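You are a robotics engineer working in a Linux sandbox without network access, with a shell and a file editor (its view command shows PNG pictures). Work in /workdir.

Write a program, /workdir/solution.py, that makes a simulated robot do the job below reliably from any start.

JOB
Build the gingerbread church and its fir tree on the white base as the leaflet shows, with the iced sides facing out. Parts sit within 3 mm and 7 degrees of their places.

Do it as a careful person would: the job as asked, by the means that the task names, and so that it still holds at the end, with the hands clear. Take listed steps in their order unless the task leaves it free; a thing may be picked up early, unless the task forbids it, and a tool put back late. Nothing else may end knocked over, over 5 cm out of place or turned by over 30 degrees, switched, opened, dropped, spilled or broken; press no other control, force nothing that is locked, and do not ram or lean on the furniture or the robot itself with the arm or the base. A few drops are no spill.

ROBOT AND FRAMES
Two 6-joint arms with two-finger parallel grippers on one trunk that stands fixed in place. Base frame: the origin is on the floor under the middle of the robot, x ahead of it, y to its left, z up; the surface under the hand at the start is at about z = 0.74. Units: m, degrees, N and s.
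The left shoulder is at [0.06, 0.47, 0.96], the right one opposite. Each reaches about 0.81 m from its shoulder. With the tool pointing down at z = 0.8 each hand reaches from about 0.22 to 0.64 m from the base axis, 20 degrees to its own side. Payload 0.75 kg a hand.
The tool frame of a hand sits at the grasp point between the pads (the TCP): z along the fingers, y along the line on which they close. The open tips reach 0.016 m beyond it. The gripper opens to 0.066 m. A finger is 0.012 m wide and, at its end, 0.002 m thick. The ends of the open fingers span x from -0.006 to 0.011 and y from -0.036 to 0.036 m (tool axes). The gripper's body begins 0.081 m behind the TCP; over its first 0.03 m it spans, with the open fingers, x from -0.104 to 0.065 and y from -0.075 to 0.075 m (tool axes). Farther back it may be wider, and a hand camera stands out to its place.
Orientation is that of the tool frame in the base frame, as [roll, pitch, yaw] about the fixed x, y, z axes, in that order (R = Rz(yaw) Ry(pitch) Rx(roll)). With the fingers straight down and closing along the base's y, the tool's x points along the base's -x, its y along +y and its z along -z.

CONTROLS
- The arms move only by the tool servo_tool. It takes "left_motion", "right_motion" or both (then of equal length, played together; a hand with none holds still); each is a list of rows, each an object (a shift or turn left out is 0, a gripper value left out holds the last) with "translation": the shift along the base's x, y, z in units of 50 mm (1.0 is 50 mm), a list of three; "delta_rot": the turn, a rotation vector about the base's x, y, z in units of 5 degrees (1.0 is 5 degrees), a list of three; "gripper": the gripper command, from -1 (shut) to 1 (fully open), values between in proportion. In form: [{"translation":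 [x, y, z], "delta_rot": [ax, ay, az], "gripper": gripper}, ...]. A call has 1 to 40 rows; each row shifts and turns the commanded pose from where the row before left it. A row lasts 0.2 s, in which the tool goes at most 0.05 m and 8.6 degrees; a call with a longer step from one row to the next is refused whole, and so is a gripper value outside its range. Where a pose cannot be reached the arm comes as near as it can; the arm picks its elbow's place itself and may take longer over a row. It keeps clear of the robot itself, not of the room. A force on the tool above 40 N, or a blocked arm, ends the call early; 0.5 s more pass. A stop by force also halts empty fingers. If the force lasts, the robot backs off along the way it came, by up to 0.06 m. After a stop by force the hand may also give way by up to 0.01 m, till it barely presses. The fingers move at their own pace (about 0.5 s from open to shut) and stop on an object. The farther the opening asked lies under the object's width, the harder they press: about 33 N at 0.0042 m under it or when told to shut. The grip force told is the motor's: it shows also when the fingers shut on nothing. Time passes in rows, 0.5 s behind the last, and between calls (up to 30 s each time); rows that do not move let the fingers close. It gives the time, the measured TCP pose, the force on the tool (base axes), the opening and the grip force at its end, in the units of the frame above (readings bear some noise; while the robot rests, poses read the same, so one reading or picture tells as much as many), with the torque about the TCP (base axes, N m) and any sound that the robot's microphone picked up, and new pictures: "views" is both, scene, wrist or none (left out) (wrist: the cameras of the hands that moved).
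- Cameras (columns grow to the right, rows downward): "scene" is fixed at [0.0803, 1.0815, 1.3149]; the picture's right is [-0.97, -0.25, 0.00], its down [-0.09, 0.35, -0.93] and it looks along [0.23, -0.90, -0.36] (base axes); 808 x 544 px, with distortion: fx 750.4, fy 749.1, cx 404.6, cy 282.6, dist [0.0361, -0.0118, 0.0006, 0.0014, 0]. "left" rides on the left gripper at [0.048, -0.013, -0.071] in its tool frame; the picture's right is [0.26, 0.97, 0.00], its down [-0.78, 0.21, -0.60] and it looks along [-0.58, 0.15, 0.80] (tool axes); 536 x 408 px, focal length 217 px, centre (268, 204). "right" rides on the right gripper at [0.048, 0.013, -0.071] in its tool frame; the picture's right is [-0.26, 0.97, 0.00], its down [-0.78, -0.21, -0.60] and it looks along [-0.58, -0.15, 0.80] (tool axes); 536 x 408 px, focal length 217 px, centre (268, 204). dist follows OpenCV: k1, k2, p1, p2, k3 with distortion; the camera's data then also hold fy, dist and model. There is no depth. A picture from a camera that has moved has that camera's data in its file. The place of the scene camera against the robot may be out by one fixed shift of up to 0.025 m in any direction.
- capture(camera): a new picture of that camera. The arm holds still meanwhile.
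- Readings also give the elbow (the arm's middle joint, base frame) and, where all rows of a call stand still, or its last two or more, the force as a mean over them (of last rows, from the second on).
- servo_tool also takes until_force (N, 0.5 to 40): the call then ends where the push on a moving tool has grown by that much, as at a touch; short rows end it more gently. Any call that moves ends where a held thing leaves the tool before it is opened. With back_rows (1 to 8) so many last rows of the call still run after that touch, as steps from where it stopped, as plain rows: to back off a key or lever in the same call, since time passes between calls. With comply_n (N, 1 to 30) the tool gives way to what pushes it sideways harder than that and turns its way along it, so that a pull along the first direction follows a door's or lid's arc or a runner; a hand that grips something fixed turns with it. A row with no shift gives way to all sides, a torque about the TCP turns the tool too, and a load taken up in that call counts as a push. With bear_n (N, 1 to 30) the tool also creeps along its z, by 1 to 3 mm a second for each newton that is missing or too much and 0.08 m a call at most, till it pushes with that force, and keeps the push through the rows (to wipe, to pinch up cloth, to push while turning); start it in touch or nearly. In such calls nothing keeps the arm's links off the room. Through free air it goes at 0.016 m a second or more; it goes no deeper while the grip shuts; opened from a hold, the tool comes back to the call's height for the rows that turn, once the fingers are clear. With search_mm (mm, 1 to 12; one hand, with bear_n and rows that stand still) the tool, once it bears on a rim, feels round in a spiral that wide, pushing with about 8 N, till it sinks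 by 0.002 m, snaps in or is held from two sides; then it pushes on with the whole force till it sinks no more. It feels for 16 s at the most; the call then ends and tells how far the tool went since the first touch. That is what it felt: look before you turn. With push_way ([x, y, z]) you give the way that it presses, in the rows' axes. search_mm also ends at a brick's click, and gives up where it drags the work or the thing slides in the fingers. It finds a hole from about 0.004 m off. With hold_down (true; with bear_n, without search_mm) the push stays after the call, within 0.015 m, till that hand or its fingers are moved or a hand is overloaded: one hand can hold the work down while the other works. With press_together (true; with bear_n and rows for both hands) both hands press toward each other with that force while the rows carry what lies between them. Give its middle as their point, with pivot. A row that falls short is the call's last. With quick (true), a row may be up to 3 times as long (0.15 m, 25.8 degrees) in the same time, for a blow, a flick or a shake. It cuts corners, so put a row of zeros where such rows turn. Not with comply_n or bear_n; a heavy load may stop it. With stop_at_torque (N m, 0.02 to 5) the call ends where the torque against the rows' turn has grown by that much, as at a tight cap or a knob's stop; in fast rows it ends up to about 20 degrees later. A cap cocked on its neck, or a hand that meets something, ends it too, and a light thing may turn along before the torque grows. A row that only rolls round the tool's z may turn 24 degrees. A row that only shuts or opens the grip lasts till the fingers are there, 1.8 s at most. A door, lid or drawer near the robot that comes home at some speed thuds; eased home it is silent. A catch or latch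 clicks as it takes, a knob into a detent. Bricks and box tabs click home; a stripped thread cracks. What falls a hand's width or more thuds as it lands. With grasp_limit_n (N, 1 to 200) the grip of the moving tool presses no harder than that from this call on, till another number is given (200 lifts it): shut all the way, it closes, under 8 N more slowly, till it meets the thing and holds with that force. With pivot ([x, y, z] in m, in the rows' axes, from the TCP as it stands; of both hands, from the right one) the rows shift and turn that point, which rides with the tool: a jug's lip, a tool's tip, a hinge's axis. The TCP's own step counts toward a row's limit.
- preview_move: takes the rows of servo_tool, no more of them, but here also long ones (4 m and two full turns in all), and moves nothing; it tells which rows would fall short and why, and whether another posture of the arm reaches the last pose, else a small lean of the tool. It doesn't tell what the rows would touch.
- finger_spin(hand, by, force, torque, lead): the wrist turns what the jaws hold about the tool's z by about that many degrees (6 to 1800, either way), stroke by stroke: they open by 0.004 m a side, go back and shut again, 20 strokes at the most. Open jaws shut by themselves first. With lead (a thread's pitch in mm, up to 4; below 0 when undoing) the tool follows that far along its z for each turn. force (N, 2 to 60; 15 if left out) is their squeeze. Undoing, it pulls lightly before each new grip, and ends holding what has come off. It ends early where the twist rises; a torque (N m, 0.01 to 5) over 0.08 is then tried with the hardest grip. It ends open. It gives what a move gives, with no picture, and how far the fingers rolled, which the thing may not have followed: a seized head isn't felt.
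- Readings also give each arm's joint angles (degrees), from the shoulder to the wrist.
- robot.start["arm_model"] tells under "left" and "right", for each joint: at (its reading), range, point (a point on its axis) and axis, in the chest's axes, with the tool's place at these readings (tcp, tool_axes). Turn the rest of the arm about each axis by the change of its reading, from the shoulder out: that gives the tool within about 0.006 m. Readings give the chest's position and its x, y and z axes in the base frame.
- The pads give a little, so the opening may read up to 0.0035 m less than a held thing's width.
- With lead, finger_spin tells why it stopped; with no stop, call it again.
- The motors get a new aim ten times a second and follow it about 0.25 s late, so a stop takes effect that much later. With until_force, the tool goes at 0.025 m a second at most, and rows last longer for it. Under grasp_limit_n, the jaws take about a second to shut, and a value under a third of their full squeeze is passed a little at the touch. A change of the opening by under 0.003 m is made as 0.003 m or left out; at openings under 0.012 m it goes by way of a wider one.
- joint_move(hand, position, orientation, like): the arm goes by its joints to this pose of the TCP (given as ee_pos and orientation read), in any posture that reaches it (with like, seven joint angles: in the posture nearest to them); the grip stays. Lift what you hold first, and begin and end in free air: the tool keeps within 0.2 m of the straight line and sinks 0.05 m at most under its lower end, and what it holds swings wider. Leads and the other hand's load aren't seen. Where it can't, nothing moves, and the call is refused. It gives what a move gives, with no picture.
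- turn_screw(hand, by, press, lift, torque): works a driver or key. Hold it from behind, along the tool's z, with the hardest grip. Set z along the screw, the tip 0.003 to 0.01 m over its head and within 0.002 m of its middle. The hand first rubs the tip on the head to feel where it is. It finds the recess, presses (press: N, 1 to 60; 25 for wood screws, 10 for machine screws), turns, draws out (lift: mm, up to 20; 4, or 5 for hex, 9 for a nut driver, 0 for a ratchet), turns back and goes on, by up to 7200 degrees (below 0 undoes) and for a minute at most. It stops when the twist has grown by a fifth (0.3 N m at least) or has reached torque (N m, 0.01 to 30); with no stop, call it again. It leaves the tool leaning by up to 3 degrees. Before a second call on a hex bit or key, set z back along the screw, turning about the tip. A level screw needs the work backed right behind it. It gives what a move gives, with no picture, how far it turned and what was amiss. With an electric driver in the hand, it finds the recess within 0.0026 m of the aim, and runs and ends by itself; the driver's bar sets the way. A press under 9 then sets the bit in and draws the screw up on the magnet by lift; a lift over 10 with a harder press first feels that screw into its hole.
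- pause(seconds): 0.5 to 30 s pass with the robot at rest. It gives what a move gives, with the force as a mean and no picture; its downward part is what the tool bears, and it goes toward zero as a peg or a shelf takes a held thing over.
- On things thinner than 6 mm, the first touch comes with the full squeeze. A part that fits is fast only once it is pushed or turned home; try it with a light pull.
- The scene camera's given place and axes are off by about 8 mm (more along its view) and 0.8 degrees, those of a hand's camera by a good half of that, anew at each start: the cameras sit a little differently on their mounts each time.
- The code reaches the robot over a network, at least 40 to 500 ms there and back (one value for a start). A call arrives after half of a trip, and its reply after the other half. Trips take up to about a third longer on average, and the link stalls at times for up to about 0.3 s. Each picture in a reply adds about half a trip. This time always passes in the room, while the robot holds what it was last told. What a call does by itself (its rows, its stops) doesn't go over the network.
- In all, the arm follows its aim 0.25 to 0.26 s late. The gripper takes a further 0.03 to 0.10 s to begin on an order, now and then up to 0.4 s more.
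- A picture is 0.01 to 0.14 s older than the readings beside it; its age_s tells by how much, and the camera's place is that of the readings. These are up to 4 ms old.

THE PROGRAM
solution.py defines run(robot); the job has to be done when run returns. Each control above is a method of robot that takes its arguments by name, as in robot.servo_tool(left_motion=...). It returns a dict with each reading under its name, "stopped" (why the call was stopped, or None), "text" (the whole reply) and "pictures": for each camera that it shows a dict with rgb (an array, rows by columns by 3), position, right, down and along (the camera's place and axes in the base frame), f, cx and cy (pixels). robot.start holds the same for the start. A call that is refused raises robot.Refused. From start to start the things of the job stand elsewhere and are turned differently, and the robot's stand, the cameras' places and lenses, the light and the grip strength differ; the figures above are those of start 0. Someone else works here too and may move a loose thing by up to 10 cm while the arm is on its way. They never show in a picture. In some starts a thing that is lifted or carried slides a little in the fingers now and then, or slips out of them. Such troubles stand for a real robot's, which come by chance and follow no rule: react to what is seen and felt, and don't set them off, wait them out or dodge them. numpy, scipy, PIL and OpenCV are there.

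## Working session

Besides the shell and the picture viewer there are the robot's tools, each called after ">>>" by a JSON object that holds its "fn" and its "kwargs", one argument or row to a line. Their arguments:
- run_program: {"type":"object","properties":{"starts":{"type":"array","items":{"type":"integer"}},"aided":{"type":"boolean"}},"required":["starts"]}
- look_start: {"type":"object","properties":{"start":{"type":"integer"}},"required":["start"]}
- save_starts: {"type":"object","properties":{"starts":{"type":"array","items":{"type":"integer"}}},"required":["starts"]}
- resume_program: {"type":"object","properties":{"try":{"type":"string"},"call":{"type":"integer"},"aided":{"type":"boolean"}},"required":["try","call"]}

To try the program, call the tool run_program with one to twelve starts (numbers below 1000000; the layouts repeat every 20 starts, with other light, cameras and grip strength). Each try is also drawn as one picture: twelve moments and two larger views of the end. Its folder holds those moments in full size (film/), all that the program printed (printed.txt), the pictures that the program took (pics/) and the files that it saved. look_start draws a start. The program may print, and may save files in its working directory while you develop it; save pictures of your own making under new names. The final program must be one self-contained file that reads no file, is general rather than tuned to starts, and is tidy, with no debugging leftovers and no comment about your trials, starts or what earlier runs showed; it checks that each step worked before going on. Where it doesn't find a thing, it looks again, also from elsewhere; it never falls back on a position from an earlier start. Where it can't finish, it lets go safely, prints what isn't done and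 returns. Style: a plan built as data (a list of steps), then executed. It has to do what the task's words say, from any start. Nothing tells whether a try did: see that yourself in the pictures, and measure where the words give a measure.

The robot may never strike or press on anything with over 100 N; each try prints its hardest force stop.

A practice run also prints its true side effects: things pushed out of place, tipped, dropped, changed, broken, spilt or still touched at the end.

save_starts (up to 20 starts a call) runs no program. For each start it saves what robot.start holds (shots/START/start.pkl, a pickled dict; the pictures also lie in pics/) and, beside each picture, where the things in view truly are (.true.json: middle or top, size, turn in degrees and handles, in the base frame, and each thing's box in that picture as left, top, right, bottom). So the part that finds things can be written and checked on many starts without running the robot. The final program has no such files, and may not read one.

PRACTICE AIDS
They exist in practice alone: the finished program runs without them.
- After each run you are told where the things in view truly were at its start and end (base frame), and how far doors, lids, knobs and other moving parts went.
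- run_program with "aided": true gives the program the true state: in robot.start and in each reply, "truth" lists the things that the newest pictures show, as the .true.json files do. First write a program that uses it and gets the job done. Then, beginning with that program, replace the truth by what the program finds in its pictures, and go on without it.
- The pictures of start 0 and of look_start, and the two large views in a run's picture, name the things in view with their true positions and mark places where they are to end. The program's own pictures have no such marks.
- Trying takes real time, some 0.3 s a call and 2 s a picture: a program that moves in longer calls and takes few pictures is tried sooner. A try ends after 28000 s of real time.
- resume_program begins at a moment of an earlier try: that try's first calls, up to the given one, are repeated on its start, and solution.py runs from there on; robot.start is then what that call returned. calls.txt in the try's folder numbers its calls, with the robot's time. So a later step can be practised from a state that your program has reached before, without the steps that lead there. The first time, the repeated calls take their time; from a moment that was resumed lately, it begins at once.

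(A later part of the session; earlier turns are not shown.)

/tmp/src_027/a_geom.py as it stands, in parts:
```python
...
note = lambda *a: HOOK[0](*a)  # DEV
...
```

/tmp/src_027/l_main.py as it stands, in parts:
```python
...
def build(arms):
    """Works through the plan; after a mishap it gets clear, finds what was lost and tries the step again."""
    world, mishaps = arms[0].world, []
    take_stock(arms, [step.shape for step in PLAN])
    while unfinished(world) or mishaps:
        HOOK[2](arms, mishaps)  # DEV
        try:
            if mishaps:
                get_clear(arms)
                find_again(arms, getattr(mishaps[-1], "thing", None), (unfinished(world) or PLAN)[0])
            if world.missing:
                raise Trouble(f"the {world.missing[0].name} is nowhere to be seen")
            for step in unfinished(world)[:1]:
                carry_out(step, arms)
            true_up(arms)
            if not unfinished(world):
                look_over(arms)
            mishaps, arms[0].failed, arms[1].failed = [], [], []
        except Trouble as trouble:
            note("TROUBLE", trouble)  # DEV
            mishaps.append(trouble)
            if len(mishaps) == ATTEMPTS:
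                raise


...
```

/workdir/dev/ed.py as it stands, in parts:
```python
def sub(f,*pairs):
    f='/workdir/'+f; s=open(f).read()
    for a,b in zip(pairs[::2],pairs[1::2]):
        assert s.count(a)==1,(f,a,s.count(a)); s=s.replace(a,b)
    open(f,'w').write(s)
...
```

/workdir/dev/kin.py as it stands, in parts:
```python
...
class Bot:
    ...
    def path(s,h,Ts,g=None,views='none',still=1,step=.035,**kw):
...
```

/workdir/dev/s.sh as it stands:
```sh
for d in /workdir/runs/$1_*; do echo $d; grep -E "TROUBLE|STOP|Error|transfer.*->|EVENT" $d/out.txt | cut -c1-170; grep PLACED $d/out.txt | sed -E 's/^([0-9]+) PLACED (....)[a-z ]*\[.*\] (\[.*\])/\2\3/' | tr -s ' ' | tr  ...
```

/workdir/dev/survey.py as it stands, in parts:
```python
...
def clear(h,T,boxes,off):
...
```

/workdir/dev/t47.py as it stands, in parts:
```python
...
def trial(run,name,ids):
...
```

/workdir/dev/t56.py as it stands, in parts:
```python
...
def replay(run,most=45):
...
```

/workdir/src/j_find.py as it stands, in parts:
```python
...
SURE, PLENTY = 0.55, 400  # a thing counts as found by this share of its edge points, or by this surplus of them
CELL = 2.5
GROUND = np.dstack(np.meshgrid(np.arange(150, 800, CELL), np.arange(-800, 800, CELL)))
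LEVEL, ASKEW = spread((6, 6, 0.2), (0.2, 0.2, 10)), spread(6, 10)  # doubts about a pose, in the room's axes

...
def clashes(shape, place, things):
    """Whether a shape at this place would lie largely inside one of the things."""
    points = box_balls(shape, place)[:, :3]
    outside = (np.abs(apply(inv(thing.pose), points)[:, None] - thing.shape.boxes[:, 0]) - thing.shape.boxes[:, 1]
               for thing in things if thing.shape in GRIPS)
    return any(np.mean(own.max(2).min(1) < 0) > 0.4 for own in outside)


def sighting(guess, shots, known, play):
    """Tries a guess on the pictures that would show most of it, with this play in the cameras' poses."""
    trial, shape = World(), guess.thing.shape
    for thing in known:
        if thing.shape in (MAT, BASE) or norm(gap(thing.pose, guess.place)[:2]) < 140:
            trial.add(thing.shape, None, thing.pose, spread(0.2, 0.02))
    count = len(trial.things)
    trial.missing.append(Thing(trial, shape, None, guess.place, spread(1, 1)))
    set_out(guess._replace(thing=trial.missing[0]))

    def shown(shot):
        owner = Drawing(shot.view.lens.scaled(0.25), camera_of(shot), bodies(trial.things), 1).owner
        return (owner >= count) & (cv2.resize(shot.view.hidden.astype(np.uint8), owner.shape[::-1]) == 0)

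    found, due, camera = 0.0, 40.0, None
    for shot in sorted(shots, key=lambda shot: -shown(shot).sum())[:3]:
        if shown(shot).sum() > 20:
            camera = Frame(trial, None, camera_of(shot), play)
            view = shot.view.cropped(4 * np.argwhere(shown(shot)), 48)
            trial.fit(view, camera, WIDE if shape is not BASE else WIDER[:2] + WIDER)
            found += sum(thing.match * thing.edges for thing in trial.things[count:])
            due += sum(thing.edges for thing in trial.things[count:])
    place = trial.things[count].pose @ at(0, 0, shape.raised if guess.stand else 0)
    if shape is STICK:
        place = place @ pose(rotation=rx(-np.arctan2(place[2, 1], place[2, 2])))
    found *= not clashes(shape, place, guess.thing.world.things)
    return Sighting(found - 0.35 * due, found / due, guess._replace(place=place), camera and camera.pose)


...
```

```bash
cd /workdir && cat dev/t61.py; cat dev/ev.py; head -c 1500 dev/t57.py; echo; head -c 1500 dev/t56.py; echo; head -c 1200 dev/fake.py; du -sh runs; df -h /workdir | tail -1
```

```text
from harness import *
for d in sorted(glob.glob('/workdir/runs/02[1-9]_*'))+sorted(glob.glob('/workdir/runs/03*')):
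    try: arms,i,n=pickle.load(open(d+'/state00.pkl','rb'))
    except Exception as e: print(d,e); continue
    s=int(d.split('start')[-1]); print(d[14:],OFF[s%20][:2],n,(np.round(np.array(arms[0].world.spots)-OFF[s%20][:2])).astype(int).tolist())
"""ev.py RUN name [first last]: estimate minus truth, against the base, per look"""
from v import *
def centre(sh):
    t=sh.mesh.tails; c=(t.min(0)+t.max(0))/2
    if sh.stand: c[1]=0
    return c
def errs(run,i,name):
    r=load(run,i); s=int(glob.glob(f'/workdir/runs/{run}')[0].split('start')[-1]); o=OFF[s%20]; Bt=at(460+o[0],-50+o[1],750,-90)
    B=[p for sh,p in r['things'] if sh is BASE][0]; out=[]
    for t in r['truth'] or []:
        if name not in t['name']: continue
        c=apply(inv(Bt),np.array(t['centre'])*1000)
        e=min([apply(inv(B)@p,centre(sh))-c for sh,p in r['things'] if sh.name in t['name']],key=norm)
        out.append((c,e,t.get('yaw'),t.get('tilt')))
    return r,out
if __name__=='__main__':
    run,name=sys.argv[1:3]
    for i in range(int(sys.argv[3]),int(sys.argv[4])+1):
        r,out=errs(run,i,name); print(i,r['hand'][0],*['| true %s err %s yaw %s tilt %s'%(np.round(c,1),np.round(e,1),y,t) for c,e,y,t in out])
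from harness import *
def moves(run):
    f=open(f'/workdir/runs/{run}/moves.pkl','rb'); M=[]
    while True:
        try: M.append(pickle.load(f))
        except EOFError: return M
if __name__=='__main__':
  for run in sys.argv[1:]:
    M={m[0]:m for m in moves(run)}
    L=[l.split() for l in open(f'/workdir/runs/{run}/out.txt') if l[0].isdigit()]
    seen=None
    for l in L:
        if l[1] in('seen','line') : seen=int(l[0]); kind=l[1]
        if l[1]=='PLACED':
            n=int(l[0]); hand=M[seen+1][1]
            ks=[k for k in range(seen-4,n+1) if k in M and M[k][1]==hand]
            T=[chain(hand,M[k][6])[0] for k in ks]
            print('%-12s'%' '.join(l[2:4])[:12],hand[0],*['%s%s'%('*' if k==seen+1 else '',np.round(apply(b,PAD)-apply(a,PAD),1)) for k,a,b in zip(ks[1:],T,T[1:]) if norm(gap(a,b))>.01 or k>seen][-5:])

"""t56.py [-old] [DRIFT=..] RUN..: replay looks through the filter"""
import sys
if '-old' in sys.argv:
    sys.path.insert(0,'/tmp/src_021'); import l_main
from v import *
import j_find,g_world
for a in sys.argv:
    if '=' in a: setattr(g_world,a.split('=')[0],float(a.split('=')[1]))
np.set_printoptions(precision=1)
class RA(ArmModel):
    def look(s): s.take(); s.study()
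    def take(s):
        r=s.todo.pop(0); s.moved_to(r['q']); s.view,s.opening=r['view'],r['opening']
    def study(s): s.world.explain(s.view,s)
def replay(run,most=45):
    d='/workdir/runs/'+run; n=len([l for l in open(d+'/out.txt').read().split('STEP')[0].split('\n') if '#' in l]); R=[load(run,i) for i in range(n)]
    w=World(); A={h:RA(w,h) for h in SIDE}
    for h,a in A.items():
        a.todo=list({r['n']:r for r in R[::-1] if r['hand']==h}.values())[::-1]; a.todo=[r for k,r in enumerate(a.todo) if k==0 or np.abs(r['q']-a.todo[k-1]['q']).max()>DEG]
        a.q,a.view,a.opening=(a.todo[0][k] for k in ('q','view','opening'))
    def glance(a,*x):
        if not a.todo: return []
        a.look(); return [Shot(a,a.q,a.view)]
    j_find.glance=glance; take_stock(list(A.values()),[s.shape for s in PLAN])
    o=OFF[int(run.split('start')[-1])%20]; Bt=at(460+o[0],-50+o[1],750,-90); B=w.things[1]
    def errs():
        E=[min([gap(Bt@inv(B.pose)@t.pose,at(x+o[0],y+o[1],750,-90))[:3] for t in fixed if t.shape is sh.stand] or [np.ones(3)*99],key=norm) for sh,x,y in LAY if sh.stand]
        return 'map rms 
from common import *
from i_plan import *
import kin
class Fake:
    """ideal robot without pictures' content: smoke tests only"""
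    def __init__(s,start):
        s.start=pickle.load(open(f'/workdir/shots/{start}/start.pkl','rb')); s.start['truth']=[t for c in ['scene','right','left'] for t in json.load(open(f'/workdir/shots/{start}/pics/000_{c}.true.json'))['things']]
        s.T={h:kin.tread(s.start,h) for h in SIDE}; s.g={h:.066 for h in SIDE}; s.t=0; s.n=0
    def capture(s,camera): return s.servo_tool('wrist',**{camera+'_motion':[]})
    def servo_tool(s,views='none',**k):
        r=dict(s.start); r['pictures']={}; s.n+=1
        for h in SIDE:
            for row in k.get(h+'_motion',[]):
                s.T[h]=pose(s.T[h][:3,3]+np.array(row.get('translation',[0,0,0]))*.05,rot(np.array(row.get('delta_rot',[0,0,0.]))*5*DEG)@s.T[h][:3,:3]); s.t+=.2
                if 'gripper' in row: s.g[h]=max(.008,(row['gripper']+1)*.033)
            r[h+'_ee_pos']=s.T[h][:3,3]; r[h+'_orientation']=Rotation.from_matrix(s.T[h][:3,:3]).as_euler('xyz',degrees=True); r[h+'_grip_width']=s.g[h]
            if views=='wrist' and h+'_motion' in k:
                C=s.T[h]@kin.MOUNT[h]; r['picture6.1G	runs
/dev/vda        252G  7.8G   74G  10% /
```

```bash
cd /workdir && cat > /tmp/e2.py <<'E'
import sys; sys.path.insert(0,'dev')
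from ed import *
sub('src/j_find.py',"    found, due, camera = 0.0, 40.0, None\n","    found, due, coloured, camera = 0.0, 40.0, 0.0, None\n",
"""            due += sum(thing.edges for thing in trial.things[count:])
""","""            due += sum(thing.edges for thing in trial.things[count:])
            coloured += trial.things[-1].area * (trial.things[-1].alike - 0.5)
            ALIKES.append((shape.name, trial.things[-1].area, trial.things[-1].alike))  # DEV
""",
"found *= not clashes(","found *= coloured > 0 and not clashes(",
"CELL = 2.5\n","CELL = 2.5\nALIKES = []  # DEV\n")
sub('src/l_main.py','''            note("TROUBLE", trouble)  # DEV
''','''            note("TROUBLE", trouble)  # DEV
            print(f"Mishap: {trouble}.")
''')
E
python /tmp/e2.py; tail -c 700 dev/t56.py; cat > dev/t66.py <<'E'
import sys
runs=sys.argv[1:]; sys.argv=sys.argv[:1]
from t56 import *
import t56
old=j_find.sighting; G=[]
def s(*a):
    j_find.ALIKES.clear(); r=old(*a); A=j_find.ALIKES
    if A and (r.share>.5 or r.merit>300): G.append((round(sum(x[1]*x[2] for x in A)/(1+sum(x[1] for x in A)),2),A[0][0],round(r.share,2),int(r.merit)))
    return r
j_find.sighting=s
for r in runs: G.clear(); replay(r); print(sorted(G)[:6],flush=True)
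E
(timeout 570 python dev/t66.py 027_start10 027_start14 027_start15 > /tmp/a.txt 2>&1 &  timeout 570 python dev/t66.py 027_start29 026_start9 024_start46 > /tmp/b.txt 2>&1; wait); cut -c1-330 /tmp/a.txt /tmp/b.txt
```

```text
ead(1,1) if q[2,3]-B.pose[2,3]<9 else spread(5,3))
        before=inv(B.pose)@a.pose; w.explain(r['view'],a); e=gap(inv(B.pose)@a.pose,before); I.append((norm(e[:3]),norm(e[3:])/DEG,len(w.said),max(w.said)))
        if len(w.said)>1: print('   ',i,w.said,e[:3])
    I=np.array(I); print('  ',errs(),'innov mm/deg median %.2f %.2f, p90 %.2f %.2f, max %.2f %.2f agree %.3f'%(*np.median(I,0)[:2],*np.percentile(I,90,0)[:2],*I.max(0)[:2],I[:,3].mean()))
    for a in A.values(): print('    ',a.local/DEG,hasattr(a,'mount') and gap(a.mount.pose,pose(shoulder(a.hand)))/spread(1,1),untwist(inv(camera_mount(a.hand))@a.camera.local)/spread(1,1))
for run in sys.argv[1:]:
    if '_start' in run: replay(run)
027_start10 2 map rms [27.5 47.6 27.5] max [ 99. 140.  99.] gauge [-0.8 -3.6  2.1] -0.22
    13 [0.51, 0.58] [-1.1  1.8 -1.5]
    78 [0.53, 0.5] [-0.1  0.4  0.2]
    85 [0.48, 0.45] [-0.4 -0.4  0.3]
   map rms [27.5 47.6 27.5] max [ 99.  140.1  99. ] gauge [-0.7 -3.4  1.4] -0.21 innov mm/deg median 0.64 0.10, p90 1.18 0.24, max 2.57 0.51 agree 0.785
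     [ 0.2 -0.1 -0.3 -1.1  0.3 -0.4] [-0.2 -2.1  0.3 -0.   0.1  0.1] [ 4.7 -2.3  8.5 -0.2  0.3  0.2]
     [ 0.2 -0.4  0.5 -1.4  0.3 -4.6] [ 0.4 -0.3  1.7 -0.3 -0.1  0. ] [-1.4 -1.1 14.4  0.3 -0.1 -0.1]
[(np.float64(0.71), 'gable wall', 0.59, 156), (np.float64(0.71), 'gable wall', 0.59, 156), (np.float64(0.73), 'gable wall', 0.6, 242), (np.float64(0.73), 'gable wall', 0.6, 242), (np.float64(0.73), 'long wall', 0.51, 120), (np.float64(0.73), 'long wall', 0.51, 120)]
027_start14 0 map rms [0.1 0.1 0.2] max [0.3 0.3 0.3] gauge [ 1.2  0.4 -0.7] 0.12
    84 [0.45, 0.43] [ 0.1 -0.  -0.1]
    93 [0.48, 0.44] [ 0.3 -0.  -0.1]
   map rms [0.1 0.2 0.2] max [0.3 0.3 0.2] gauge [ 1.3  0.7 -0.4] 0.10 innov mm/deg median 0.27 0.06, p90 0.46 0.11, max 0.71 0.18 agree 0.792
     [-0.3 -0.1 -0.   1.5  0.1 -0.4] [ 0.2 -1.2 -0.3  0.1  0.1  0. ] [ 4.3  1.4 -7.8 -0.1  0.2  0.2]
     [ 0.5 -0.3 -0.2 -1.3 -0.5 -0.3] [-0.9  1.1  0.1 -0.2  0.5 -0. ] [-3.3  3.  12.4  0.1 -0.2 -0.2]
[(np.float64(0.72), 'gable wall', 0.6, 365), (np.float64(0.72), 'gable wall', 0.6, 365), (np.float64(0.73), 'wide tower wall', 0.66, 248), (np.float64(0.73), 'wide tower wall', 0.66, 250), (np.float64(0.74), 'gable wall', 0.64, 307), (np.float64(0.74), 'long wall', 0.53, 262)]
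027_start15 1 map rms [27.5 27.5 27.5] max [99. 99. 99.] gauge [-2.6  0.  -2.5] -0.23
    77 [0.53, 0.49] [ 0.3 -0.1 -0.3]
    84 [0.52, 0.48] [0.1 0.  0. ]
   map rms [27.5 27.5 27.5] max [99. 99. 99.] gauge [-2.5  0.2 -0.6] -0.23 innov mm/deg median 0.51 0.09, p90 0.94 0.15, max 1.79 0.28 agree 0.806
     [-0.6 -0.2 -0.5  1.9 -0.6  0.7] [-4.8 -1.3 -1.5  0.2  0.3 -0. ] [-2.7 -1.1  1.  -0.4 -0.1 -0. ]
     [-0.2  0.2  0.2  0.2  1.  -3. ] [ 0.   1.   0.8 -0.1 -0.2  0. ] [-1.4 -0.1  7.8 -0.   0.1  0.1]
[(np.float64(0.7), 'wide tower wall', 0.57, 239), (np.float64(0.7), 'wide tower wall', 0.57, 240), (np.float64(0.73), 'gable wall', 0.61, 227), (np.float64(0.73), 'gable wall', 0.62, 228), (np.float64(0.74), 'gable wall', 0.68, 251), (np.float64(0.75), 'gable wall', 0.67, 249)]
027_start29 0 map rms [0.2 0.2 0.2] max [0.6 0.5 0.3] gauge [1.4 3.1 0.4] 0.53
    40 [0.46, 0.42] [-0.4  0.5  0.5]
    41 [0.43, 0.4] [-0.1 -0.1  0.2]
    46 [0.5, 0.47] [ 0.3 -0.2 -0.2]
    49 [0.42, 0.47] [-0.1  1.4  2.9]
    50 [0.48, 0.48] [-0.   0.5  0.5]
    54 [0.45, 0.42] [-0.2 -0.6 -0.6]
    85 [0.41, 0.39] [ 0.1 -0.2 -0.6]
    86 [0.36, 0.32, 0.27] [-0.2  0.1 -0.2]
    87 [0.43, 0.4] [ 0.1 -0.1 -0.4]
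    97 [0.01, -0.01, -0.07] [0. 0. 0.]
    103 [0.02, -0.02, -0.07] [0. 0. 0.]
    106 [0.4, 0.36] [ 0.3 -0.5 -0.8]
    120 [0.19, 0.28, 0.22] [ 0.5 -0.5 -0.7]
    121 [0.35, 0.54] [-0.4  1.8 -0.3]
    123 [0.52, 0.51] [ 0.7 -0.9  0.6]
    124 [0.26, 0.61] [-0.4  0.3  0.3]
    125 [0.33, 0.51] [ 0.2 -0.6 -0.3]
    128 [0.31, 0.52] [-0.1  0.4  0.1]
    129 [0.18, 0.15, 0.28] [-0.  13.2  2.6]
   map rms [0.5 0.2 0.2] max [0.7 0.4 0.3] gauge [1.3 3.  0.1] 0.45 innov mm/deg median 0.54 0.10, p90 1.27 0.23, max 13.43 1.40 agree 0.529
     [-0.2 -0.2  0.   2.2  0.8 -2. ] [-0.4 -2.6 -0.4  0.2  0.1  0. ] [ 1.2  4.   0.  -0.2  0.4  0.4]
     [ 0.4 -0.1 -0.9 -1.2 -2.1  0.8] [ 5.7  0.9 -0.  -0.   0.2 -0.1] [ 1.1 -1.3  6.5 -0.1 -0.1 -0.1]
[(np.float64(0.74), 'gable wall', 0.6, 467), (np.float64(0.74), 'gable wall', 0.6, 469), (np.float64(0.77), 'wide tower wall', 0.61, 309), (np.float64(0.77), 'wide tower wall', 0.61, 310), (np.float64(0.79), 'gable wall', 0.65, 356), (np.float64(0.79), 'gable wall', 0.65, 358)]
026_start9 0 map rms [0.2 0.2 0.3] max [0.3 0.5 0.4] gauge [1.6 4.5 1.2] 0.56
    83 [0.51, 0.46] [ 0.3 -0.2  0. ]
    90 [0.45, 0.42] [0.  0.  0.2]
    117 [0.55, 0.52] [-0.  -0.1 -0. ]
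   map rms [0.1 0.2 0.3] max [0.2 0.4 0.4] gauge [1.8 4.8 0.1] 0.55 innov mm/deg median 0.35 0.06, p90 0.76 0.12, max 1.23 0.19 agree 0.773
     [-0.1  0.   0.   2.3  0.7 -2.5] [-1.2 -1.1 -1.1  0.1 -0.   0. ] [-2.9  3.2  6.3 -0.3  0.2  0.2]
     [ 0.6 -0.1 -0.2 -0.7 -1.4  0.7] [-0.3  1.8  0.5 -0.   0.2  0. ] [-0.2  1.8 -5.2 -0.1 -0.1 -0.2]
[(np.float64(0.75), 'gable wall', 0.56, 304), (np.float64(0.75), 'gable wall', 0.56, 304), (np.float64(0.76), 'gable wall', 0.6, 218), (np.float64(0.76), 'gable wall', 0.6, 221), (np.float64(0.8), 'narrow tower wall', 0.58, 215), (np.float64(0.8), 'narrow tower wall', 0.64, 200)]
024_start46 0 map rms [0.2 0.3 0.1] max [0.5 0.6 0.2] gauge [-1.6 -0.7 -0.7] -0.03
    79 [0.52, 0.48] [-0.4  0.1 -0.2]
    100 [0.48, 0.44] [0.1 0.1 0.1]
   map rms [0.1 0.3 0.1] max [0.3 0.4 0.2] gauge [-1.7 -1.1 -0.2] 0.00 innov mm/deg median 0.35 0.06, p90 0.57 0.09, max 0.97 0.19 agree 0.755
     [ 1.   0.2 -0.5 -2.9  0.9  1.1] [-1.5  0.6  0.2 -0.1  0.1  0. ] [ 3.  -3.4  6.   0.1 -0.   0.1]
     [-0.6 -0.1 -0.4  1.9  1.   0.6] [-0.7 -3.2 -0.8  0.2  0.3 -0. ] [-0.2 -1.9  2.2 -0.1  0.3  0.2]
[(np.float64(0.58), 'fir tree top', 0.5, 123), (np.float64(0.69), 'long wall', 0.54, 326), (np.float64(0.7), 'long wall', 0.54, 328), (np.float64(0.72), 'gable wall', 0.56, 210), (np.float64(0.72), 'gable wall', 0.56, 213), (np.float64(0.72), 'gable wall', 0.63, 440)]
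```

```bash
cd /workdir && sed -i 's/        if not a.todo: return \[\]/        if not a.todo or (x[1]==(-0.3,0,1) and int(run[:3])<28): return []/' dev/t56.py && (timeout 570 python dev/t66.py 027_start10 > /tmp/a.txt 2>&1 &  timeout 570 python dev/t66.py 027_start15 > /tmp/b.txt 2>&1; wait); grep start /tmp/a.txt /tmp/b.txt; sed -i '/ALIKES/d' src/j_find.py; cp dev/stub.py solution.py
```

```text
/tmp/a.txt:027_start10 0 map rms [0.4 0.3 0.3] max [0.6 0.5 0.5] gauge [-2.5 -2.4  0.1] -0.21
/tmp/b.txt:027_start15 0 map rms [0.2 0.1 0.1] max [0.3 0.1 0.2] gauge [-2.6  0.3 -0.1] -0.30
```

>>> {"fn": "run_program", "kwargs": {
  "starts": [43,72,53,49],
  "aided": true
}}

```text
start 43: the program ran to its end; ended at 997 s after 342 calls; force stops 0; side effects: none; picture: runs/029_start43/film.png
truly, at the start (base frame, m): gingerbread gable wall middle [0.53, -0.32, 0.802], turned -90.0 degrees; gingerbread gable wall middle [0.53, -0.465, 0.802], turned -90.0 degrees; gingerbread long wall middle [0.44, -0.335, 0.785], turned -90.0 degrees; gingerbread long wall middle [0.44, -0.475, 0.785], turned -90.0 degrees; gingerbread narrow tower wall middle [0.53, 0.29, 0.813], turned -90.0 degrees; gingerbread narrow tower wall middle [0.53, 0.205, 0.813], turned -90.0 degrees; gingerbread wide tower wall middle [0.53, 0.115, 0.813], turned -90.0 degrees; gingerbread wide tower wall middle [0.425, 0.275, 0.813], turned -90.0 degrees; gingerbread spire foot middle [0.425, 0.12, 0.779], turned -90.0 degrees; gingerbread spire top middle [0.425, 0.195, 0.804], turned -90.0 degrees; gingerbread fir tree foot middle [0.315, 0.16, 0.777], turned -90.0 degrees; gingerbread fir tree top middle [0.315, 0.26, 0.787], turned -90.0 degrees; gingerbread roof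 middle [0.3, -0.2, 0.762], turned -90.0 degrees; gingerbread roof middle [0.3, -0.01, 0.762], turned -90.0 degrees; peppermint stick middle [0.295, -0.43, 0.763], turned -90.0 degrees; gingerbread tower lid middle [0.37, -0.452, 0.757], turned -167.0 degrees
truly, at the end (base frame, m): gingerbread gable wall middle [0.46, -0.219, 0.808], turned 0.0 degrees; gingerbread gable wall middle [0.46, -0.097, 0.808], turned 180.0 degrees; gingerbread long wall middle [0.419, -0.158, 0.791], turned -90.0 degrees; gingerbread narrow tower wall middle [0.46, -0.073, 0.819], turned 0.0 degrees; gingerbread narrow tower wall middle [0.461, -0.026, 0.82], turned 180.0 degrees; gingerbread wide tower wall middle [0.434, -0.05, 0.819], turned -90.0 degrees; gingerbread wide tower wall middle [0.486, -0.05, 0.819], turned 90.0 degrees; gingerbread spire foot middle [0.46, -0.05, 0.912], turned 0.0 degrees; gingerbread spire top middle [0.459, -0.05, 0.946], turned -90.0 degrees; gingerbread fir tree foot middle [0.415, 0.012, 0.783], turned -180.0 degrees; gingerbread fir tree top middle [0.414, 0.012, 0.805], turned 89.0 degrees; gingerbread roof middle [0.495, -0.158, 0.85], turned 90.0 degrees; gingerbread roof middle [0.425, -0.158, 0.85], turned 90.0 degrees; peppermint stick middle [0.46, -0.158, 0.867], turned 90.0 degrees; gingerbread tower lid middle [0.46, -0.051, 0.884], turned 90.0 degrees

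start 72: the program ran to its end; ended at 960 s after 348 calls; force stops 0; side effects: none; picture: runs/029_start72/film.png
truly, at the start (base frame, m): gingerbread gable wall middle [0.53, -0.12, 0.802], turned -90.0 degrees; gingerbread gable wall middle [0.53, -0.265, 0.802], turned -90.0 degrees; gingerbread long wall middle [0.44, -0.135, 0.785], turned -90.0 degrees; gingerbread long wall middle [0.44, -0.275, 0.785], turned -90.0 degrees; gingerbread narrow tower wall middle [0.53, 0.49, 0.813], turned -90.0 degrees; gingerbread narrow tower wall middle [0.53, 0.405, 0.813], turned -90.0 degrees; gingerbread wide tower wall middle [0.53, 0.315, 0.813], turned -90.0 degrees; gingerbread wide tower wall middle [0.425, 0.475, 0.813], turned -90.0 degrees; gingerbread spire foot middle [0.425, 0.32, 0.779], turned -90.0 degrees; gingerbread spire top middle [0.425, 0.395, 0.804], turned -90.0 degrees; gingerbread fir tree foot middle [0.315, 0.36, 0.777], turned -90.0 degrees; gingerbread fir tree top middle [0.315, 0.46, 0.787], turned -90.0 degrees; gingerbread roof middle [0.3, 0.0, 0.762], turned -90.0 degrees; gingerbread roof middle [0.3, 0.19, 0.762], turned -90.0 degrees; peppermint stick middle [0.295, -0.23, 0.763], turned -90.0 degrees; gingerbread tower lid middle [0.363, -0.338, 0.757], turned 70.0 degrees
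truly, at the end (base frame, m): gingerbread gable wall middle [0.46, -0.019, 0.808], turned 0.0 degrees; gingerbread gable wall middle [0.46, 0.103, 0.808], turned -180.0 degrees; gingerbread long wall middle [0.419, 0.042, 0.791], turned -90.0 degrees; gingerbread narrow tower wall middle [0.461, 0.127, 0.819], turned 0.0 degrees; gingerbread narrow tower wall middle [0.461, 0.173, 0.819], turned -180.0 degrees; gingerbread wide tower wall middle [0.434, 0.15, 0.819], turned -90.0 degrees; gingerbread wide tower wall middle [0.486, 0.149, 0.819], turned 90.0 degrees; gingerbread spire foot middle [0.46, 0.149, 0.912], turned 180.0 degrees; gingerbread spire top middle [0.46, 0.149, 0.945], turned 90.0 degrees; gingerbread fir tree foot middle [0.416, 0.212, 0.783], turned 180.0 degrees; gingerbread fir tree top middle [0.415, 0.211, 0.805], turned 90.0 degrees; gingerbread roof middle [0.425, 0.042, 0.85], turned -90.0 degrees; gingerbread roof middle [0.495, 0.041, 0.85], turned 90.0 degrees; peppermint stick middle [0.46, 0.042, 0.867], turned 90.0 degrees; gingerbread tower lid middle [0.46, 0.149, 0.883], turned 90.0 degrees

start 53: the program ran to its end; ended at 1132 s after 408 calls; force stops 0; side effects: none; picture: runs/029_start53/film.png
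truly, at the start (base frame, m): gingerbread gable wall middle [0.58, -0.32, 0.802], turned -90.0 degrees; gingerbread gable wall middle [0.58, -0.465, 0.802], turned -90.0 degrees; gingerbread long wall middle [0.49, -0.335, 0.785], turned -90.0 degrees; gingerbread long wall middle [0.49, -0.475, 0.785], turned -90.0 degrees; gingerbread narrow tower wall middle [0.58, 0.29, 0.813], turned -90.0 degrees; gingerbread narrow tower wall middle [0.58, 0.205, 0.813], turned -90.0 degrees; gingerbread wide tower wall middle [0.58, 0.115, 0.813], turned -90.0 degrees; gingerbread wide tower wall middle [0.475, 0.275, 0.813], turned -90.0 degrees; gingerbread spire foot middle [0.475, 0.12, 0.779], turned -90.0 degrees; gingerbread spire top middle [0.475, 0.195, 0.804], turned -90.0 degrees; gingerbread fir tree foot middle [0.365, 0.16, 0.777], turned -90.0 degrees; gingerbread fir tree top middle [0.365, 0.26, 0.787], turned -90.0 degrees; gingerbread roof middle [0.35, -0.2, 0.762], turned -90.0 degrees; gingerbread roof middle [0.35, -0.01, 0.762], turned -90.0 degrees; peppermint stick middle [0.345, -0.43, 0.763], turned -90.0 degrees; gingerbread tower lid middle [0.408, -0.449, 0.757], turned 142.0 degrees
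truly, at the end (base frame, m): gingerbread gable wall middle [0.511, -0.219, 0.808], turned 0.0 degrees; gingerbread gable wall middle [0.511, -0.097, 0.808], turned 180.0 degrees; gingerbread long wall middle [0.469, -0.158, 0.791], turned -90.0 degrees; gingerbread narrow tower wall middle [0.51, -0.027, 0.819], turned -180.0 degrees; gingerbread wide tower wall middle [0.484, -0.05, 0.819], turned -90.0 degrees; gingerbread wide tower wall middle [0.536, -0.05, 0.819], turned 90.0 degrees; gingerbread spire foot middle [0.51, -0.051, 0.912], turned -1.0 degrees; gingerbread spire top middle [0.51, -0.05, 0.945], turned -91.0 degrees; gingerbread fir tree foot middle [0.465, 0.012, 0.783], turned -180.0 degrees; gingerbread fir tree top middle [0.465, 0.011, 0.805], turned 91.0 degrees; gingerbread roof middle [0.476, -0.157, 0.85], turned -90.0 degrees; gingerbread roof middle [0.546, -0.156, 0.85], turned -90.0 degrees; peppermint stick middle [0.511, -0.151, 0.867], turned 90.0 degrees; gingerbread tower lid middle [0.51, -0.051, 0.883], turned -90.0 degrees

start 49: the program ran to its end; ended at 824 s after 343 calls; force stops 0; side effects: none; picture: runs/029_start49/film.png
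truly, at the start (base frame, m): gingerbread gable wall middle [0.53, -0.27, 0.802], turned -90.0 degrees; gingerbread gable wall middle [0.53, -0.415, 0.802], turned -90.0 degrees; gingerbread long wall middle [0.44, -0.285, 0.785], turned -90.0 degrees; gingerbread long wall middle [0.44, -0.425, 0.785], turned -90.0 degrees; gingerbread narrow tower wall middle [0.53, 0.34, 0.813], turned -90.0 degrees; gingerbread narrow tower wall middle [0.53, 0.255, 0.813], turned -90.0 degrees; gingerbread wide tower wall middle [0.53, 0.165, 0.813], turned -90.0 degrees; gingerbread wide tower wall middle [0.425, 0.325, 0.813], turned -90.0 degrees; gingerbread spire foot middle [0.425, 0.17, 0.779], turned -90.0 degrees; gingerbread spire top middle [0.425, 0.245, 0.804], turned -90.0 degrees; gingerbread fir tree foot middle [0.315, 0.21, 0.777], turned -90.0 degrees; gingerbread fir tree top middle [0.315, 0.31, 0.787], turned -90.0 degrees; gingerbread roof middle [0.3, -0.15, 0.762], turned -90.0 degrees; gingerbread roof middle [0.3, 0.04, 0.762], turned -90.0 degrees; peppermint stick middle [0.295, -0.38, 0.763], turned -90.0 degrees; gingerbread tower lid middle [0.362, -0.347, 0.757], turned -69.0 degrees
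truly, at the end (base frame, m): gingerbread gable wall middle [0.46, -0.169, 0.808], turned 0.0 degrees; gingerbread gable wall middle [0.46, -0.047, 0.808], turned 180.0 degrees; gingerbread long wall middle [0.419, -0.108, 0.791], turned -90.0 degrees; gingerbread narrow tower wall middle [0.46, 0.023, 0.82], turned -180.0 degrees; gingerbread wide tower wall middle [0.434, 0.0, 0.819], turned -90.0 degrees; gingerbread wide tower wall middle [0.486, 0.0, 0.819], turned 90.0 degrees; gingerbread spire foot middle [0.46, -0.001, 0.912], turned 180.0 degrees; gingerbread spire top middle [0.46, -0.001, 0.945], turned -90.0 degrees; gingerbread fir tree foot middle [0.415, 0.062, 0.783], turned 180.0 degrees; gingerbread fir tree top middle [0.415, 0.061, 0.805], turned 91.0 degrees; gingerbread roof middle [0.495, -0.108, 0.85], turned 90.0 degrees; gingerbread roof middle [0.425, -0.109, 0.85], turned 90.0 degrees; peppermint stick middle [0.46, -0.108, 0.867], turned 90.0 degrees; gingerbread tower lid middle [0.46, -0.001, 0.883], turned 90.0 degrees
```

```bash
cd /workdir; bash dev/s.sh 029; grep -n "STEP 1[01]" runs/029_start53/out.txt; awk '/STEP 10/,/STEP 11/' runs/029_start53/out.txt | cut -c1-200; tail -30 runs/029_start53/out.txt | cut -c1-420
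```

```text
/workdir/runs/029_start43
105 transfer 3.9 narrow tower wall left [-8.  0. 88.] t50 -> right [  0.   0. 108.] t20 at [219.   1. 901.]
131 transfer 5.4 wide tower wall left [14.  0. 88.] t40 -> right [  7.   0. 118.] t30 at [201. -20. 894.]
264 transfer 5.4 spire foot left [-10.   0.  44.] t20 -> right [ 0.  0. 23.] t50 at [220.   0. 962.]
296 STOP False stopped in row 3 (left hand): the held thing left the tool; the commanded pose is now the measured one time: 875.8
gabl[-0.3 0.2 -0.5] gabl[-0.3 0.4 -0.8] long[ 0.2 0.5 -0.3] long[-0.1 0.4 -0.2] narr[-0.2 0.2 0.3] narr[0.3 0.2 0. ] wide[ 0.1 0.2 -0.5] wide[ 0.2 -0.1 -0.3] roof[-0.5 0.4 0.2] roof[0.3 0.4 0.2] pepp[-0.1 0.4 -0.2] towe[-0.5 -0.2 -0.4] fir [-0.3 0.2 -0.3] spir[-0.2 -0.9 -0.1] fir [-0.5 -0.2 -1.3] spir[-0.8 -0.2 0.7] 
341 #146 r t992/1876 gable wall 780 0.78 5757 0.88 | 0.85
341 over base 7249 0.97 0.75 peppermint stick 1049 1.00 0.58 roof 6496 0.97 0.93 tower lid 0 0.00 0.
/workdir/runs/029_start49
298 STOP False stopped in row 3 (left hand): the held thing left the tool; the commanded pose is now the measured one time: 727.0
gabl[-0.2 -0.3 -0.6] gabl[ 0.1 0.4 -0. ] long[ 0.2 0.3 -0.3] long[-0. -0.3 -1. ] narr[-0.4 0.4 -0.5] narr[ 0.2 -0.1 -0.5] wide[-0. -0.4 -0.1] wide[ 0. -0.3 -0.7] roof[-0.2 -0.3 0.3] roof[ 0.6 -0.9 0.3] pepp[ 0.3 0.3 -0.2] towe[-0.6 -0.5 -0. ] fir [ 0.2 0.5 -0.4] spir[-0.1 -0.2 0.1] fir [ 0.1 -0.4 -0.3] spir[-0.3 -1.5 0.2] 
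342 #139 r t820/1641 gable wall 724 0.86 5355 0.90 | 0.83
342 over base 7819 0.97 0.79 roof 6795 0.98 0.89 tower lid 417 0.99 0.13 roof 2334 0.91 0.69 fir tre
/workdir/runs/029_start53
93 transfer 7.8 narrow tower wall left [ 10.   0. 116.] t0 -> right [-10.   0. 116.] t80 at [282.  -2. 921.]
127 transfer 4.8 narrow tower wall left [-8.  0. 88.] t50 -> right [  0.   0. 108.] t30 at [295.  -8. 903.]
154 transfer 8.1 wide tower wall left [14.  0. 88.] t40 -> right [  7.   0. 118.] t40 at [195. -28. 898.]
259 STOP False stopped in row 2 (right hand): the held thing left the tool; the commanded pose is now the measured one time: 693.9
261 STOP False stopped in row 3 (right hand): the held thing left the tool; the commanded pose is now the measured one time: 697.2
263 STOP False stopped in row 3 (right hand): the held thing left the tool; the commanded pose is now the measured one time: 700.7
292 EVENT strayed peppermint stick [ 0.2 -2.  -0.3]
313 transfer 6.3 spire foot left [10.  0. 44.] t10 -> right [ 0.  0. 23.] t60 at [223.  -3. 964.]
390 EVENT strayed peppermint stick [ 1.7 -1.3 -0.3]
gabl[ 0.1 -0. -0.9] gabl[ 0.2 0.3 -0.9] long[ 0.2 0.4 -0.5] long[-0.2 -0.3 -1.1] narr[-0.6 0.5 -0.7] narr[-0.9 -0.5 -0.1] wide[-0. -0.1 -0.1] wide[-0.4 0.4 -0.4] roof[-0.2 0.1 0.3] roof[ 0.5 -0.5 0.3] pepp[-0.2 -2.1 -0.3] towe[-0.3 -0.3 -0.4] fir [ 0.2 0.2 -0.7] spir[ 0.1 0.2 -0.2] fir [ 0.1 -0.6 -0.5] spir[ 0.2 0.6 -0.2] pepp[ 0.4 -1. -0.2] 
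407 #157 r t1128/2149 gable wall 787 0.80 5755 0.88 | 0.84
407 over base 7675 0.97 0.81 roof 6669 0.96 0.93 peppermint stick 1087 0.92 0.37 roof 2812 0.90 0.72
/workdir/runs/029_start72
12 transfer 4.8 gable wall right [20.  0. 68.] t60 -> left [-20.   0.  68.] t0 at [281.  22. 948.]
38 transfer 4.7 gable wall right [20.  0. 68.] t50 -> left [ 0.  0. 78.] t30 at [297. -40. 930.]
64 transfer 6.9 long wall right [44.  0. 55.] t70 -> left [10.  0. 55.] t10 at [201.  49. 936.]
187 transfer 4.9 roof left [ 0.  0. 18.] t10 -> left [ 0.  0. 18.] t40 at [291. 233. 749.]
238 transfer 6.2 tower lid right [ 0.  0. 12.] t10 -> left [ 0.  0. 12.] t0 at [301.   9. 749.]
gabl[-0.1 -0.3 -0.9] gabl[-0.1 -0.3 -0.6] long[-0.1 0.6 -0.9] long[ 0.3 0.7 -0.2] narr[ 0.5 -0.3 -0.4] narr[-0. 0.3 -0.2] wide[ 0.1 -0.6 -0.4] wide[-0.2 0. -1. ] roof[-0.5 -0.5 0.3] roof[ 0.2 -0.3 0.4] pepp[-0.3 0.2 -0.2] towe[-0.6 -0.6 -0. ] fir [ 1. 0. -0.6] spir[-0.7 -0.3 -0.6] fir [ 0.2 -0.6 -0.3] spir[ 0.6 -0.1 0.2] 
347 #157 r t956/1852 gable wall 757 0.80 5599 0.89 | 0.86
347 over base 8031 0.97 0.81 roof 6934 0.97 0.95 peppermint stick 1008 1.00 0.68 roof 2224 0.89 0.63
282:256 STEP 10 peppermint stick
325:271 STEP 11 tower lid
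256 STEP 10 peppermint stick
256 transfer 1.5 peppermint stick right [0. 0. 3.] t10
257 #97 r t686/1328 peppermint stick 459 0.71 4542 0.99 | 0.83 0.71 0.71 0.71
258 #98 r t690/1334 peppermint stick 475 0.52 7500 0.93 | 0.69 0.52 0.53 0.48
258 grasp [-0.81 0.22 -0.13 | 0.19 0.45 -0.02]
259 STOP False stopped in row 2 (right hand): the held thing left the tool; the commanded pose is now the measured one time: 693.9
left_ee_pos: [0.5022, -0.0274, 0.9404]
left_orientation: [-178.0, -58.1, -102.0]
left_wrist_force: [-10.1, 7.7, 0.3]
left_mean force: [-2.62, 1.78, 0.53]
left_ft_torque: [-0.11, -0.09, 0.2]
left_grip_width: 0.0661
left_grip_force: 0.0
left_joint angles: [35.0, 54.0, 0.0, 44.1, 58.5, 64.2
259 shut 1.75 9.50 2.00
261 STOP False stopped in row 3 (right hand): the held thing left the tool; the commanded pose is now the measured one time: 697.2
left_ee_pos: [0.5023, -0.0275, 0.9408]
left_orientation: [-178.0, -58.1, -102.0]
left_wrist_force: [-10.1, 6.6, -0.7]
left_mean force: [-9.31, 6.13, -0.82]
left_ft_torque: [-0.08, -0.1, 0.22]
left_grip_width: 0.0661
left_grip_force: 0.0
left_joint angles: [35.0, 54.1, 0.0, 43.9, 58.4, 64
261 shut 2.08 9.10 2.90
263 STOP False stopped in row 3 (right hand): the held thing left the tool; the commanded pose is now the measured one time: 700.7
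left_ee_pos: [0.5025, -0.0273, 0.9412]
left_orientation: [-177.9, -58.1, -102.1]
left_wrist_force: [-8.6, 6.6, 0.1]
left_mean force: [-8.81, 6.13, -1.07]
left_ft_torque: [-0.1, -0.04, 0.18]
left_grip_width: 0.0661
left_grip_force: 0.0
left_joint angles: [35.0, 54.1, 0.0, 43.8, 58.4, 64.3
263 shut 2.30 9.10 3.50
264 #99 r t703/1355 peppermint stick 385 0.44 6595 0.94 | 0.80 0.32 0.44 TAKEN [0.74 -0.03 0.50 | 0.27 -0.88 -0.09]
265 #100 r t711/1369 peppermint stick 387 0.59 7101 0.94 | 0.88 0.59 0.66
268 #101 r t720/1385 peppermint stick 215 0.67 6773 0.93 | 0.83 0.67 0.71
268 above [3.07 -0.33 17.09 | -0.16 0.23 -0.29]
269 #102 r t724/1392 peppermint stick 408 0.64 6778 0.93 | 0.81 0.64 0.60 0.56
269 line [0.40 -0.07 -0.53 | -0.50 0.05 0.07] [-2.7 -1.4  2.1]
271 #103 r t729/1402 peppermint stick 475 0.71 4409 0.98 | 0.91 0.56 0.71 TAKEN [1.43 0.02 -0.21 | -0.49 1.84 -0.14] 0.37
271 PLACED peppermint stick [2.08 -0.15 -0.35 | -0.48 1.72 -0.36] [-0.2 -2.1 -0.3]
271 STEP 11 tower lid
381 line [1.47 0.53 -1.37 | 0.21 0.08 0.24] [ 5.3 -2.7 -3.6]
382 line [0.54 0.95 0.20 | 0.15 -0.12 0.25] [13.2 -9.3 -2.8]
383 line [0.24 0.83 -0.01 | 0.04 -0.05 0.27] [ 0.5 -1.1 -4.1]
384 line [0.39 1.45 1.11 | 0.46 -0.16 0.19] [11.5 -8.  -1.5]
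385 #147 l t1053/2028 spire top 591 0.65 5897 1.00 | 0.47 0.37 0.65 0.63 0.29
385 line [1.16 1.12 -0.41 | -0.00 -0.43 0.31] [-13.    7.9   1.4]
386 line [0.49 1.08 1.93 | -0.11 0.03 -0.11] [-0.8 -0.7 -4.3]
387 line [0.15 -0.29 -0.74 | 0.10 0.10 -0.19] [14.9 -8.9 -2.4]
389 #148 l t1061/2047 spire top 574 0.54 3717 1.00 | 0.60 0.54 0.56 0.01
390 #149 r t1063/2052 spire top 714 0.89 2838 0.98 | 0.89
390 PLACED spire top [-1.00 -0.34 0.31 | -0.12 0.63 -0.04] [ 0.2  0.6 -0.2]
390 EVENT strayed peppermint stick [ 1.7 -1.3 -0.3]
392 #150 r t1077/2070 peppermint stick 441 0.77 4357 0.97 | 0.90 0.51 0.77 TAKEN [2.05 -0.25 -1.23 | 0.93 1.16 -0.17] 0.65
393 #151 r t1080/2076 peppermint stick 456 0.73 4487 0.97 | 0.89 0.73 0.78 0.52
394 #152 r t1085/2083 peppermint stick 540 0.76 7604 0.93 | 0.75 0.76 0.77 0.36
394 grasp [-1.07 -1.91 1.01 | 0.88 -0.54 0.01]
396 shut 1.75 9.50 5.30
397 #153 r t1091/2098 peppermint stick 457 0.56 6619 0.92 | 0.75 0.42 0.56 TAKEN [-2.04 -0.09 -0.35 | 0.07 0.66 0.21] 0.53
397 line [1.00 0.38 1.64 | -0.08 0.18 -0.48] [-11.7  -7.9  -1. ]
398 line [1.18 0.47 0.97 | -0.16 0.19 -0.29] [-9.8 -7.8  0. ]
399 line [-0.57 0.37 0.66 | 0.04 -0.11 0.04] [-11.1  -8.9  -0.6]
400 line [-0.77 0.01 -0.62 | -0.17 -0.20 0.05] [ 7.4  6.1 -3.2]
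401 #154 r t1098/2110 peppermint stick 576 0.29 6674 0.92 | 0.80 0.29 0.24
401 line [-0.09 -0.21 -0.36 | -0.40 0.41 -0.00] [12.9 11.5 -1.4]
403 #155 r t1104/2121 peppermint stick 466 0.63 4120 0.97 | 0.90 0.63 0.05 0.55
403 PLACED peppermint stick [0.99 0.41 -0.16 | -0.04 0.14 0.00] [ 0.4 -1.  -0.2]
405 #156 l t1116/2135 fir tree top 276 0.98 1817 1.00 | 0.84
405 over base 12974 0.99 0.84 roof 5882 0.98 0.92 peppermint stick 804 1.00 0.30 roof 238 0.44 0.39 tower lid 2256 0.99 0.59 fir tree top 1817 1.00 0.98 fir tree foot 504 1.00 0.90 spire foot 657 0.97 0.56 spire top 299 1.00 0.78 long wall 914 0.79 0.48 wide tower wall 210 1.00 1.00 long wall 0 0.00 0.00 narrow tower wall 1675 0.92 0.80 wide tower wall 4721 0.97 0.94 narrow tower wall 0 0.00 0.00 gable wall 120 0.98 
407 #157 r t1128/2149 gable wall 787 0.80 5755 0.88 | 0.84
407 over base 7675 0.97 0.81 roof 6669 0.96 0.93 peppermint stick 1087 0.92 0.37 roof 2812 0.90 0.72 tower lid 0 0.00 0.00 fir tree top 214 0.98 0.73 fir tree foot 223 0.98 0.84 spire foot 0 0.00 0.00 spire top 0 0.00 0.00 long wall 39 0.97 0.00 wide tower wall 218 1.00 1.00 long wall 0 0.00 0.00 narrow tower wall 20 0.90 0.00 wide tower wall 287 0.98 0.88 narrow tower wall 618 0.91 0.58 gable wall 5755 0.88 0.80 gab
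```

```bash
cd /workdir && python dev/ev.py 029_start53 stick 95 104; python dev/ev.py 029_start53 stick 111 114;  python dev/ev.py 029_start53 stick 148 157; cat dev/v.py dev/z.py; python dev/v.py 029_start53 97 101 103 150 155 157
```

```text
95 r | true [ 330. -165.   13.] err [-0.2 -0.6  0.4] yaw -90.0 tilt 0
96 r | true [ 330. -165.   13.] err [-0.2 -0.6  0.4] yaw -90.0 tilt 0
97 r | true [ 330. -165.   13.] err [-0.1 -0.6  0.4] yaw -90.0 tilt 0
98 r | true [ 330. -165.   13.] err [-0.1 -0.8  0.4] yaw -90.0 tilt 0
99 r | true [ 330. -165.   41.] err [ 0.2 -1.  -0.6] yaw -90.0 tilt 1
100 r | true [ 68.   0. 151.] err [-0.7 -0.2 -0.6] yaw 90.0 tilt 3
101 r | true [ 62.   0. 135.] err [-0.9 -0.3 -1.1] yaw 90.0 tilt 4
102 r | true [ 59.   0. 122.] err [-0.6 -0.1 -0.2] yaw 90.0 tilt 4
103 r | true [ 59.   0. 117.] err [ 1.1 -0.1 -0.5] yaw 90.0 tilt 6
104 r | true [ 59.   0. 117.] err [ 0.  -0.1 -0.4] yaw 90.0 tilt 6
111 r | true [ 59.   0. 117.] err [ 0.2  0.1 -0.4] yaw 90.0 tilt 7
112 r | true [ 59.   0. 117.] err [ 1.   0.2 -0.5] yaw 90.0 tilt 7
113 r | true [ 59.   0. 117.] err [ 0.8 -0.  -0.6] yaw 90.0 tilt 7
114 l | true [ 59.   0. 117.] err [ 0.8 -0.  -0.6] yaw 90.0 tilt 7
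148 l | true [ 59.   0. 117.] err [-0.2  1.5 -0.6] yaw 90.0 tilt 9
149 r | true [ 59.   0. 117.] err [ 0.3  1.7 -0.5] yaw 90.0 tilt 9
150 r | true [ 59.   0. 117.] err [ 1.9 -0.1 -1. ] yaw 90.0 tilt 9
151 r | true [ 59.   0. 117.] err [ 2.3 -0.1 -1.9] yaw 90.0 tilt 9
152 r | true [ 59.   0. 117.] err [ 1.7 -0.1 -1.9] yaw 90.0 tilt 9
153 r | true [ 53.   1. 128.] err [ 6.  -0.6 -4.1] yaw 90.0 tilt 1
154 r | true [ 51.   0. 125.] err [ 6.9 -0.2 -3.1] yaw 90.0 tilt 1
155 r | true [ 51.   1. 117.] err [ 8.  -0.6 -0.4] yaw 90.0 tilt 5
156 l | true [ 51.   1. 117.] err [ 7.9 -0.6 -0.1] yaw 90.0 tilt 5
157 r | true [ 51.   1. 117.] err [ 7.9 -0.4  0. ] yaw 90.0 tilt 5
"""v.py RUN [-3] ids: overlays of logged looks"""
from harness import *
def load(run,i): return pickle.load(open(glob.glob(f'/workdir/runs/{run}')[0]+'/L/%03d.pkl'%i,'rb'))
class T:
    def __init__(s,sh,p): s.shape,s.pose=sh,p
if __name__=='__main__':
    a=sys.argv[2:]; three='-3' in a; ims=[]; run=sys.argv[1]
    for i in a:
        if i=='-3': continue
        if '_' in i: run=i; continue
        r=load(run,int(i)); v=r['view']; B=[(s.mesh,p) for s,p in r['things']]
        if three:
            d=Drawing(v.lens,r['cam'],B,3); m=Matches(v.rgb,v.hidden,v.lens,r['cam'],B,2,1,3,6000)
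            im=v.rgb.copy(); good=(m.score>.62)&(np.abs(m.miss)<.6); p=np.rint(m.seen).astype(int); im[p[:,1],p[:,0]]=np.where(good[:,None],[0,255,0],np.where((m.score>.62)[:,None],[255,255,0],[255,0,255]))
            ims+=[v.rgb,d.rgb.astype(np.uint8),im]
        else: ims.append(overlay(v,r['cam'],[T(*t) for t in r['things']]))
    mont(ims,cols=3)
"""z.py RUN ids: zoomed three-way views around the focus"""
from v import *
ims=[]
for i in sys.argv[1:]:
    if '_' in i: run=i; continue
    r=load(run,int(i)); v=r['view']; B=[(s.mesh,p) for s,p in r['things']]
    d=Drawing(v.lens,r['cam'],B,3); m=Matches(v.rgb,v.hidden,v.lens,r['cam'],B,2,1,3,6000)
    im=v.rgb.copy(); good=(m.score>.62)&(np.abs(m.miss)<.6); p=np.rint(m.seen).astype(int); im[p[:,1],p[:,0]]=np.where(good[:,None],[0,255,0],np.where((m.score>.62)[:,None],[255,255,0],[255,0,255]))
    px=np.argwhere((d.owner==r['focus'])&~v.hidden); c=(px.min(0)+px.max(0))//2; h=max(40,np.ptp(px,axis=0).max()//2+15)
    for x in (v.rgb,d.rgb.astype(np.uint8),im):
        x=np.pad(x,((h,h),(h,h),(0,0)))[c[0]:c[0]+2*h,c[1]:c[1]+2*h]; ims.append(cv2.resize(x,(330,330),interpolation=cv2.INTER_CUBIC))
cv2.imwrite('/tmp/m.png',np.vstack([np.hstack((ims+[ims[0]*0]*3)[k:k+6]) for k in range(0,len(ims),6)])[...,::-1])
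```

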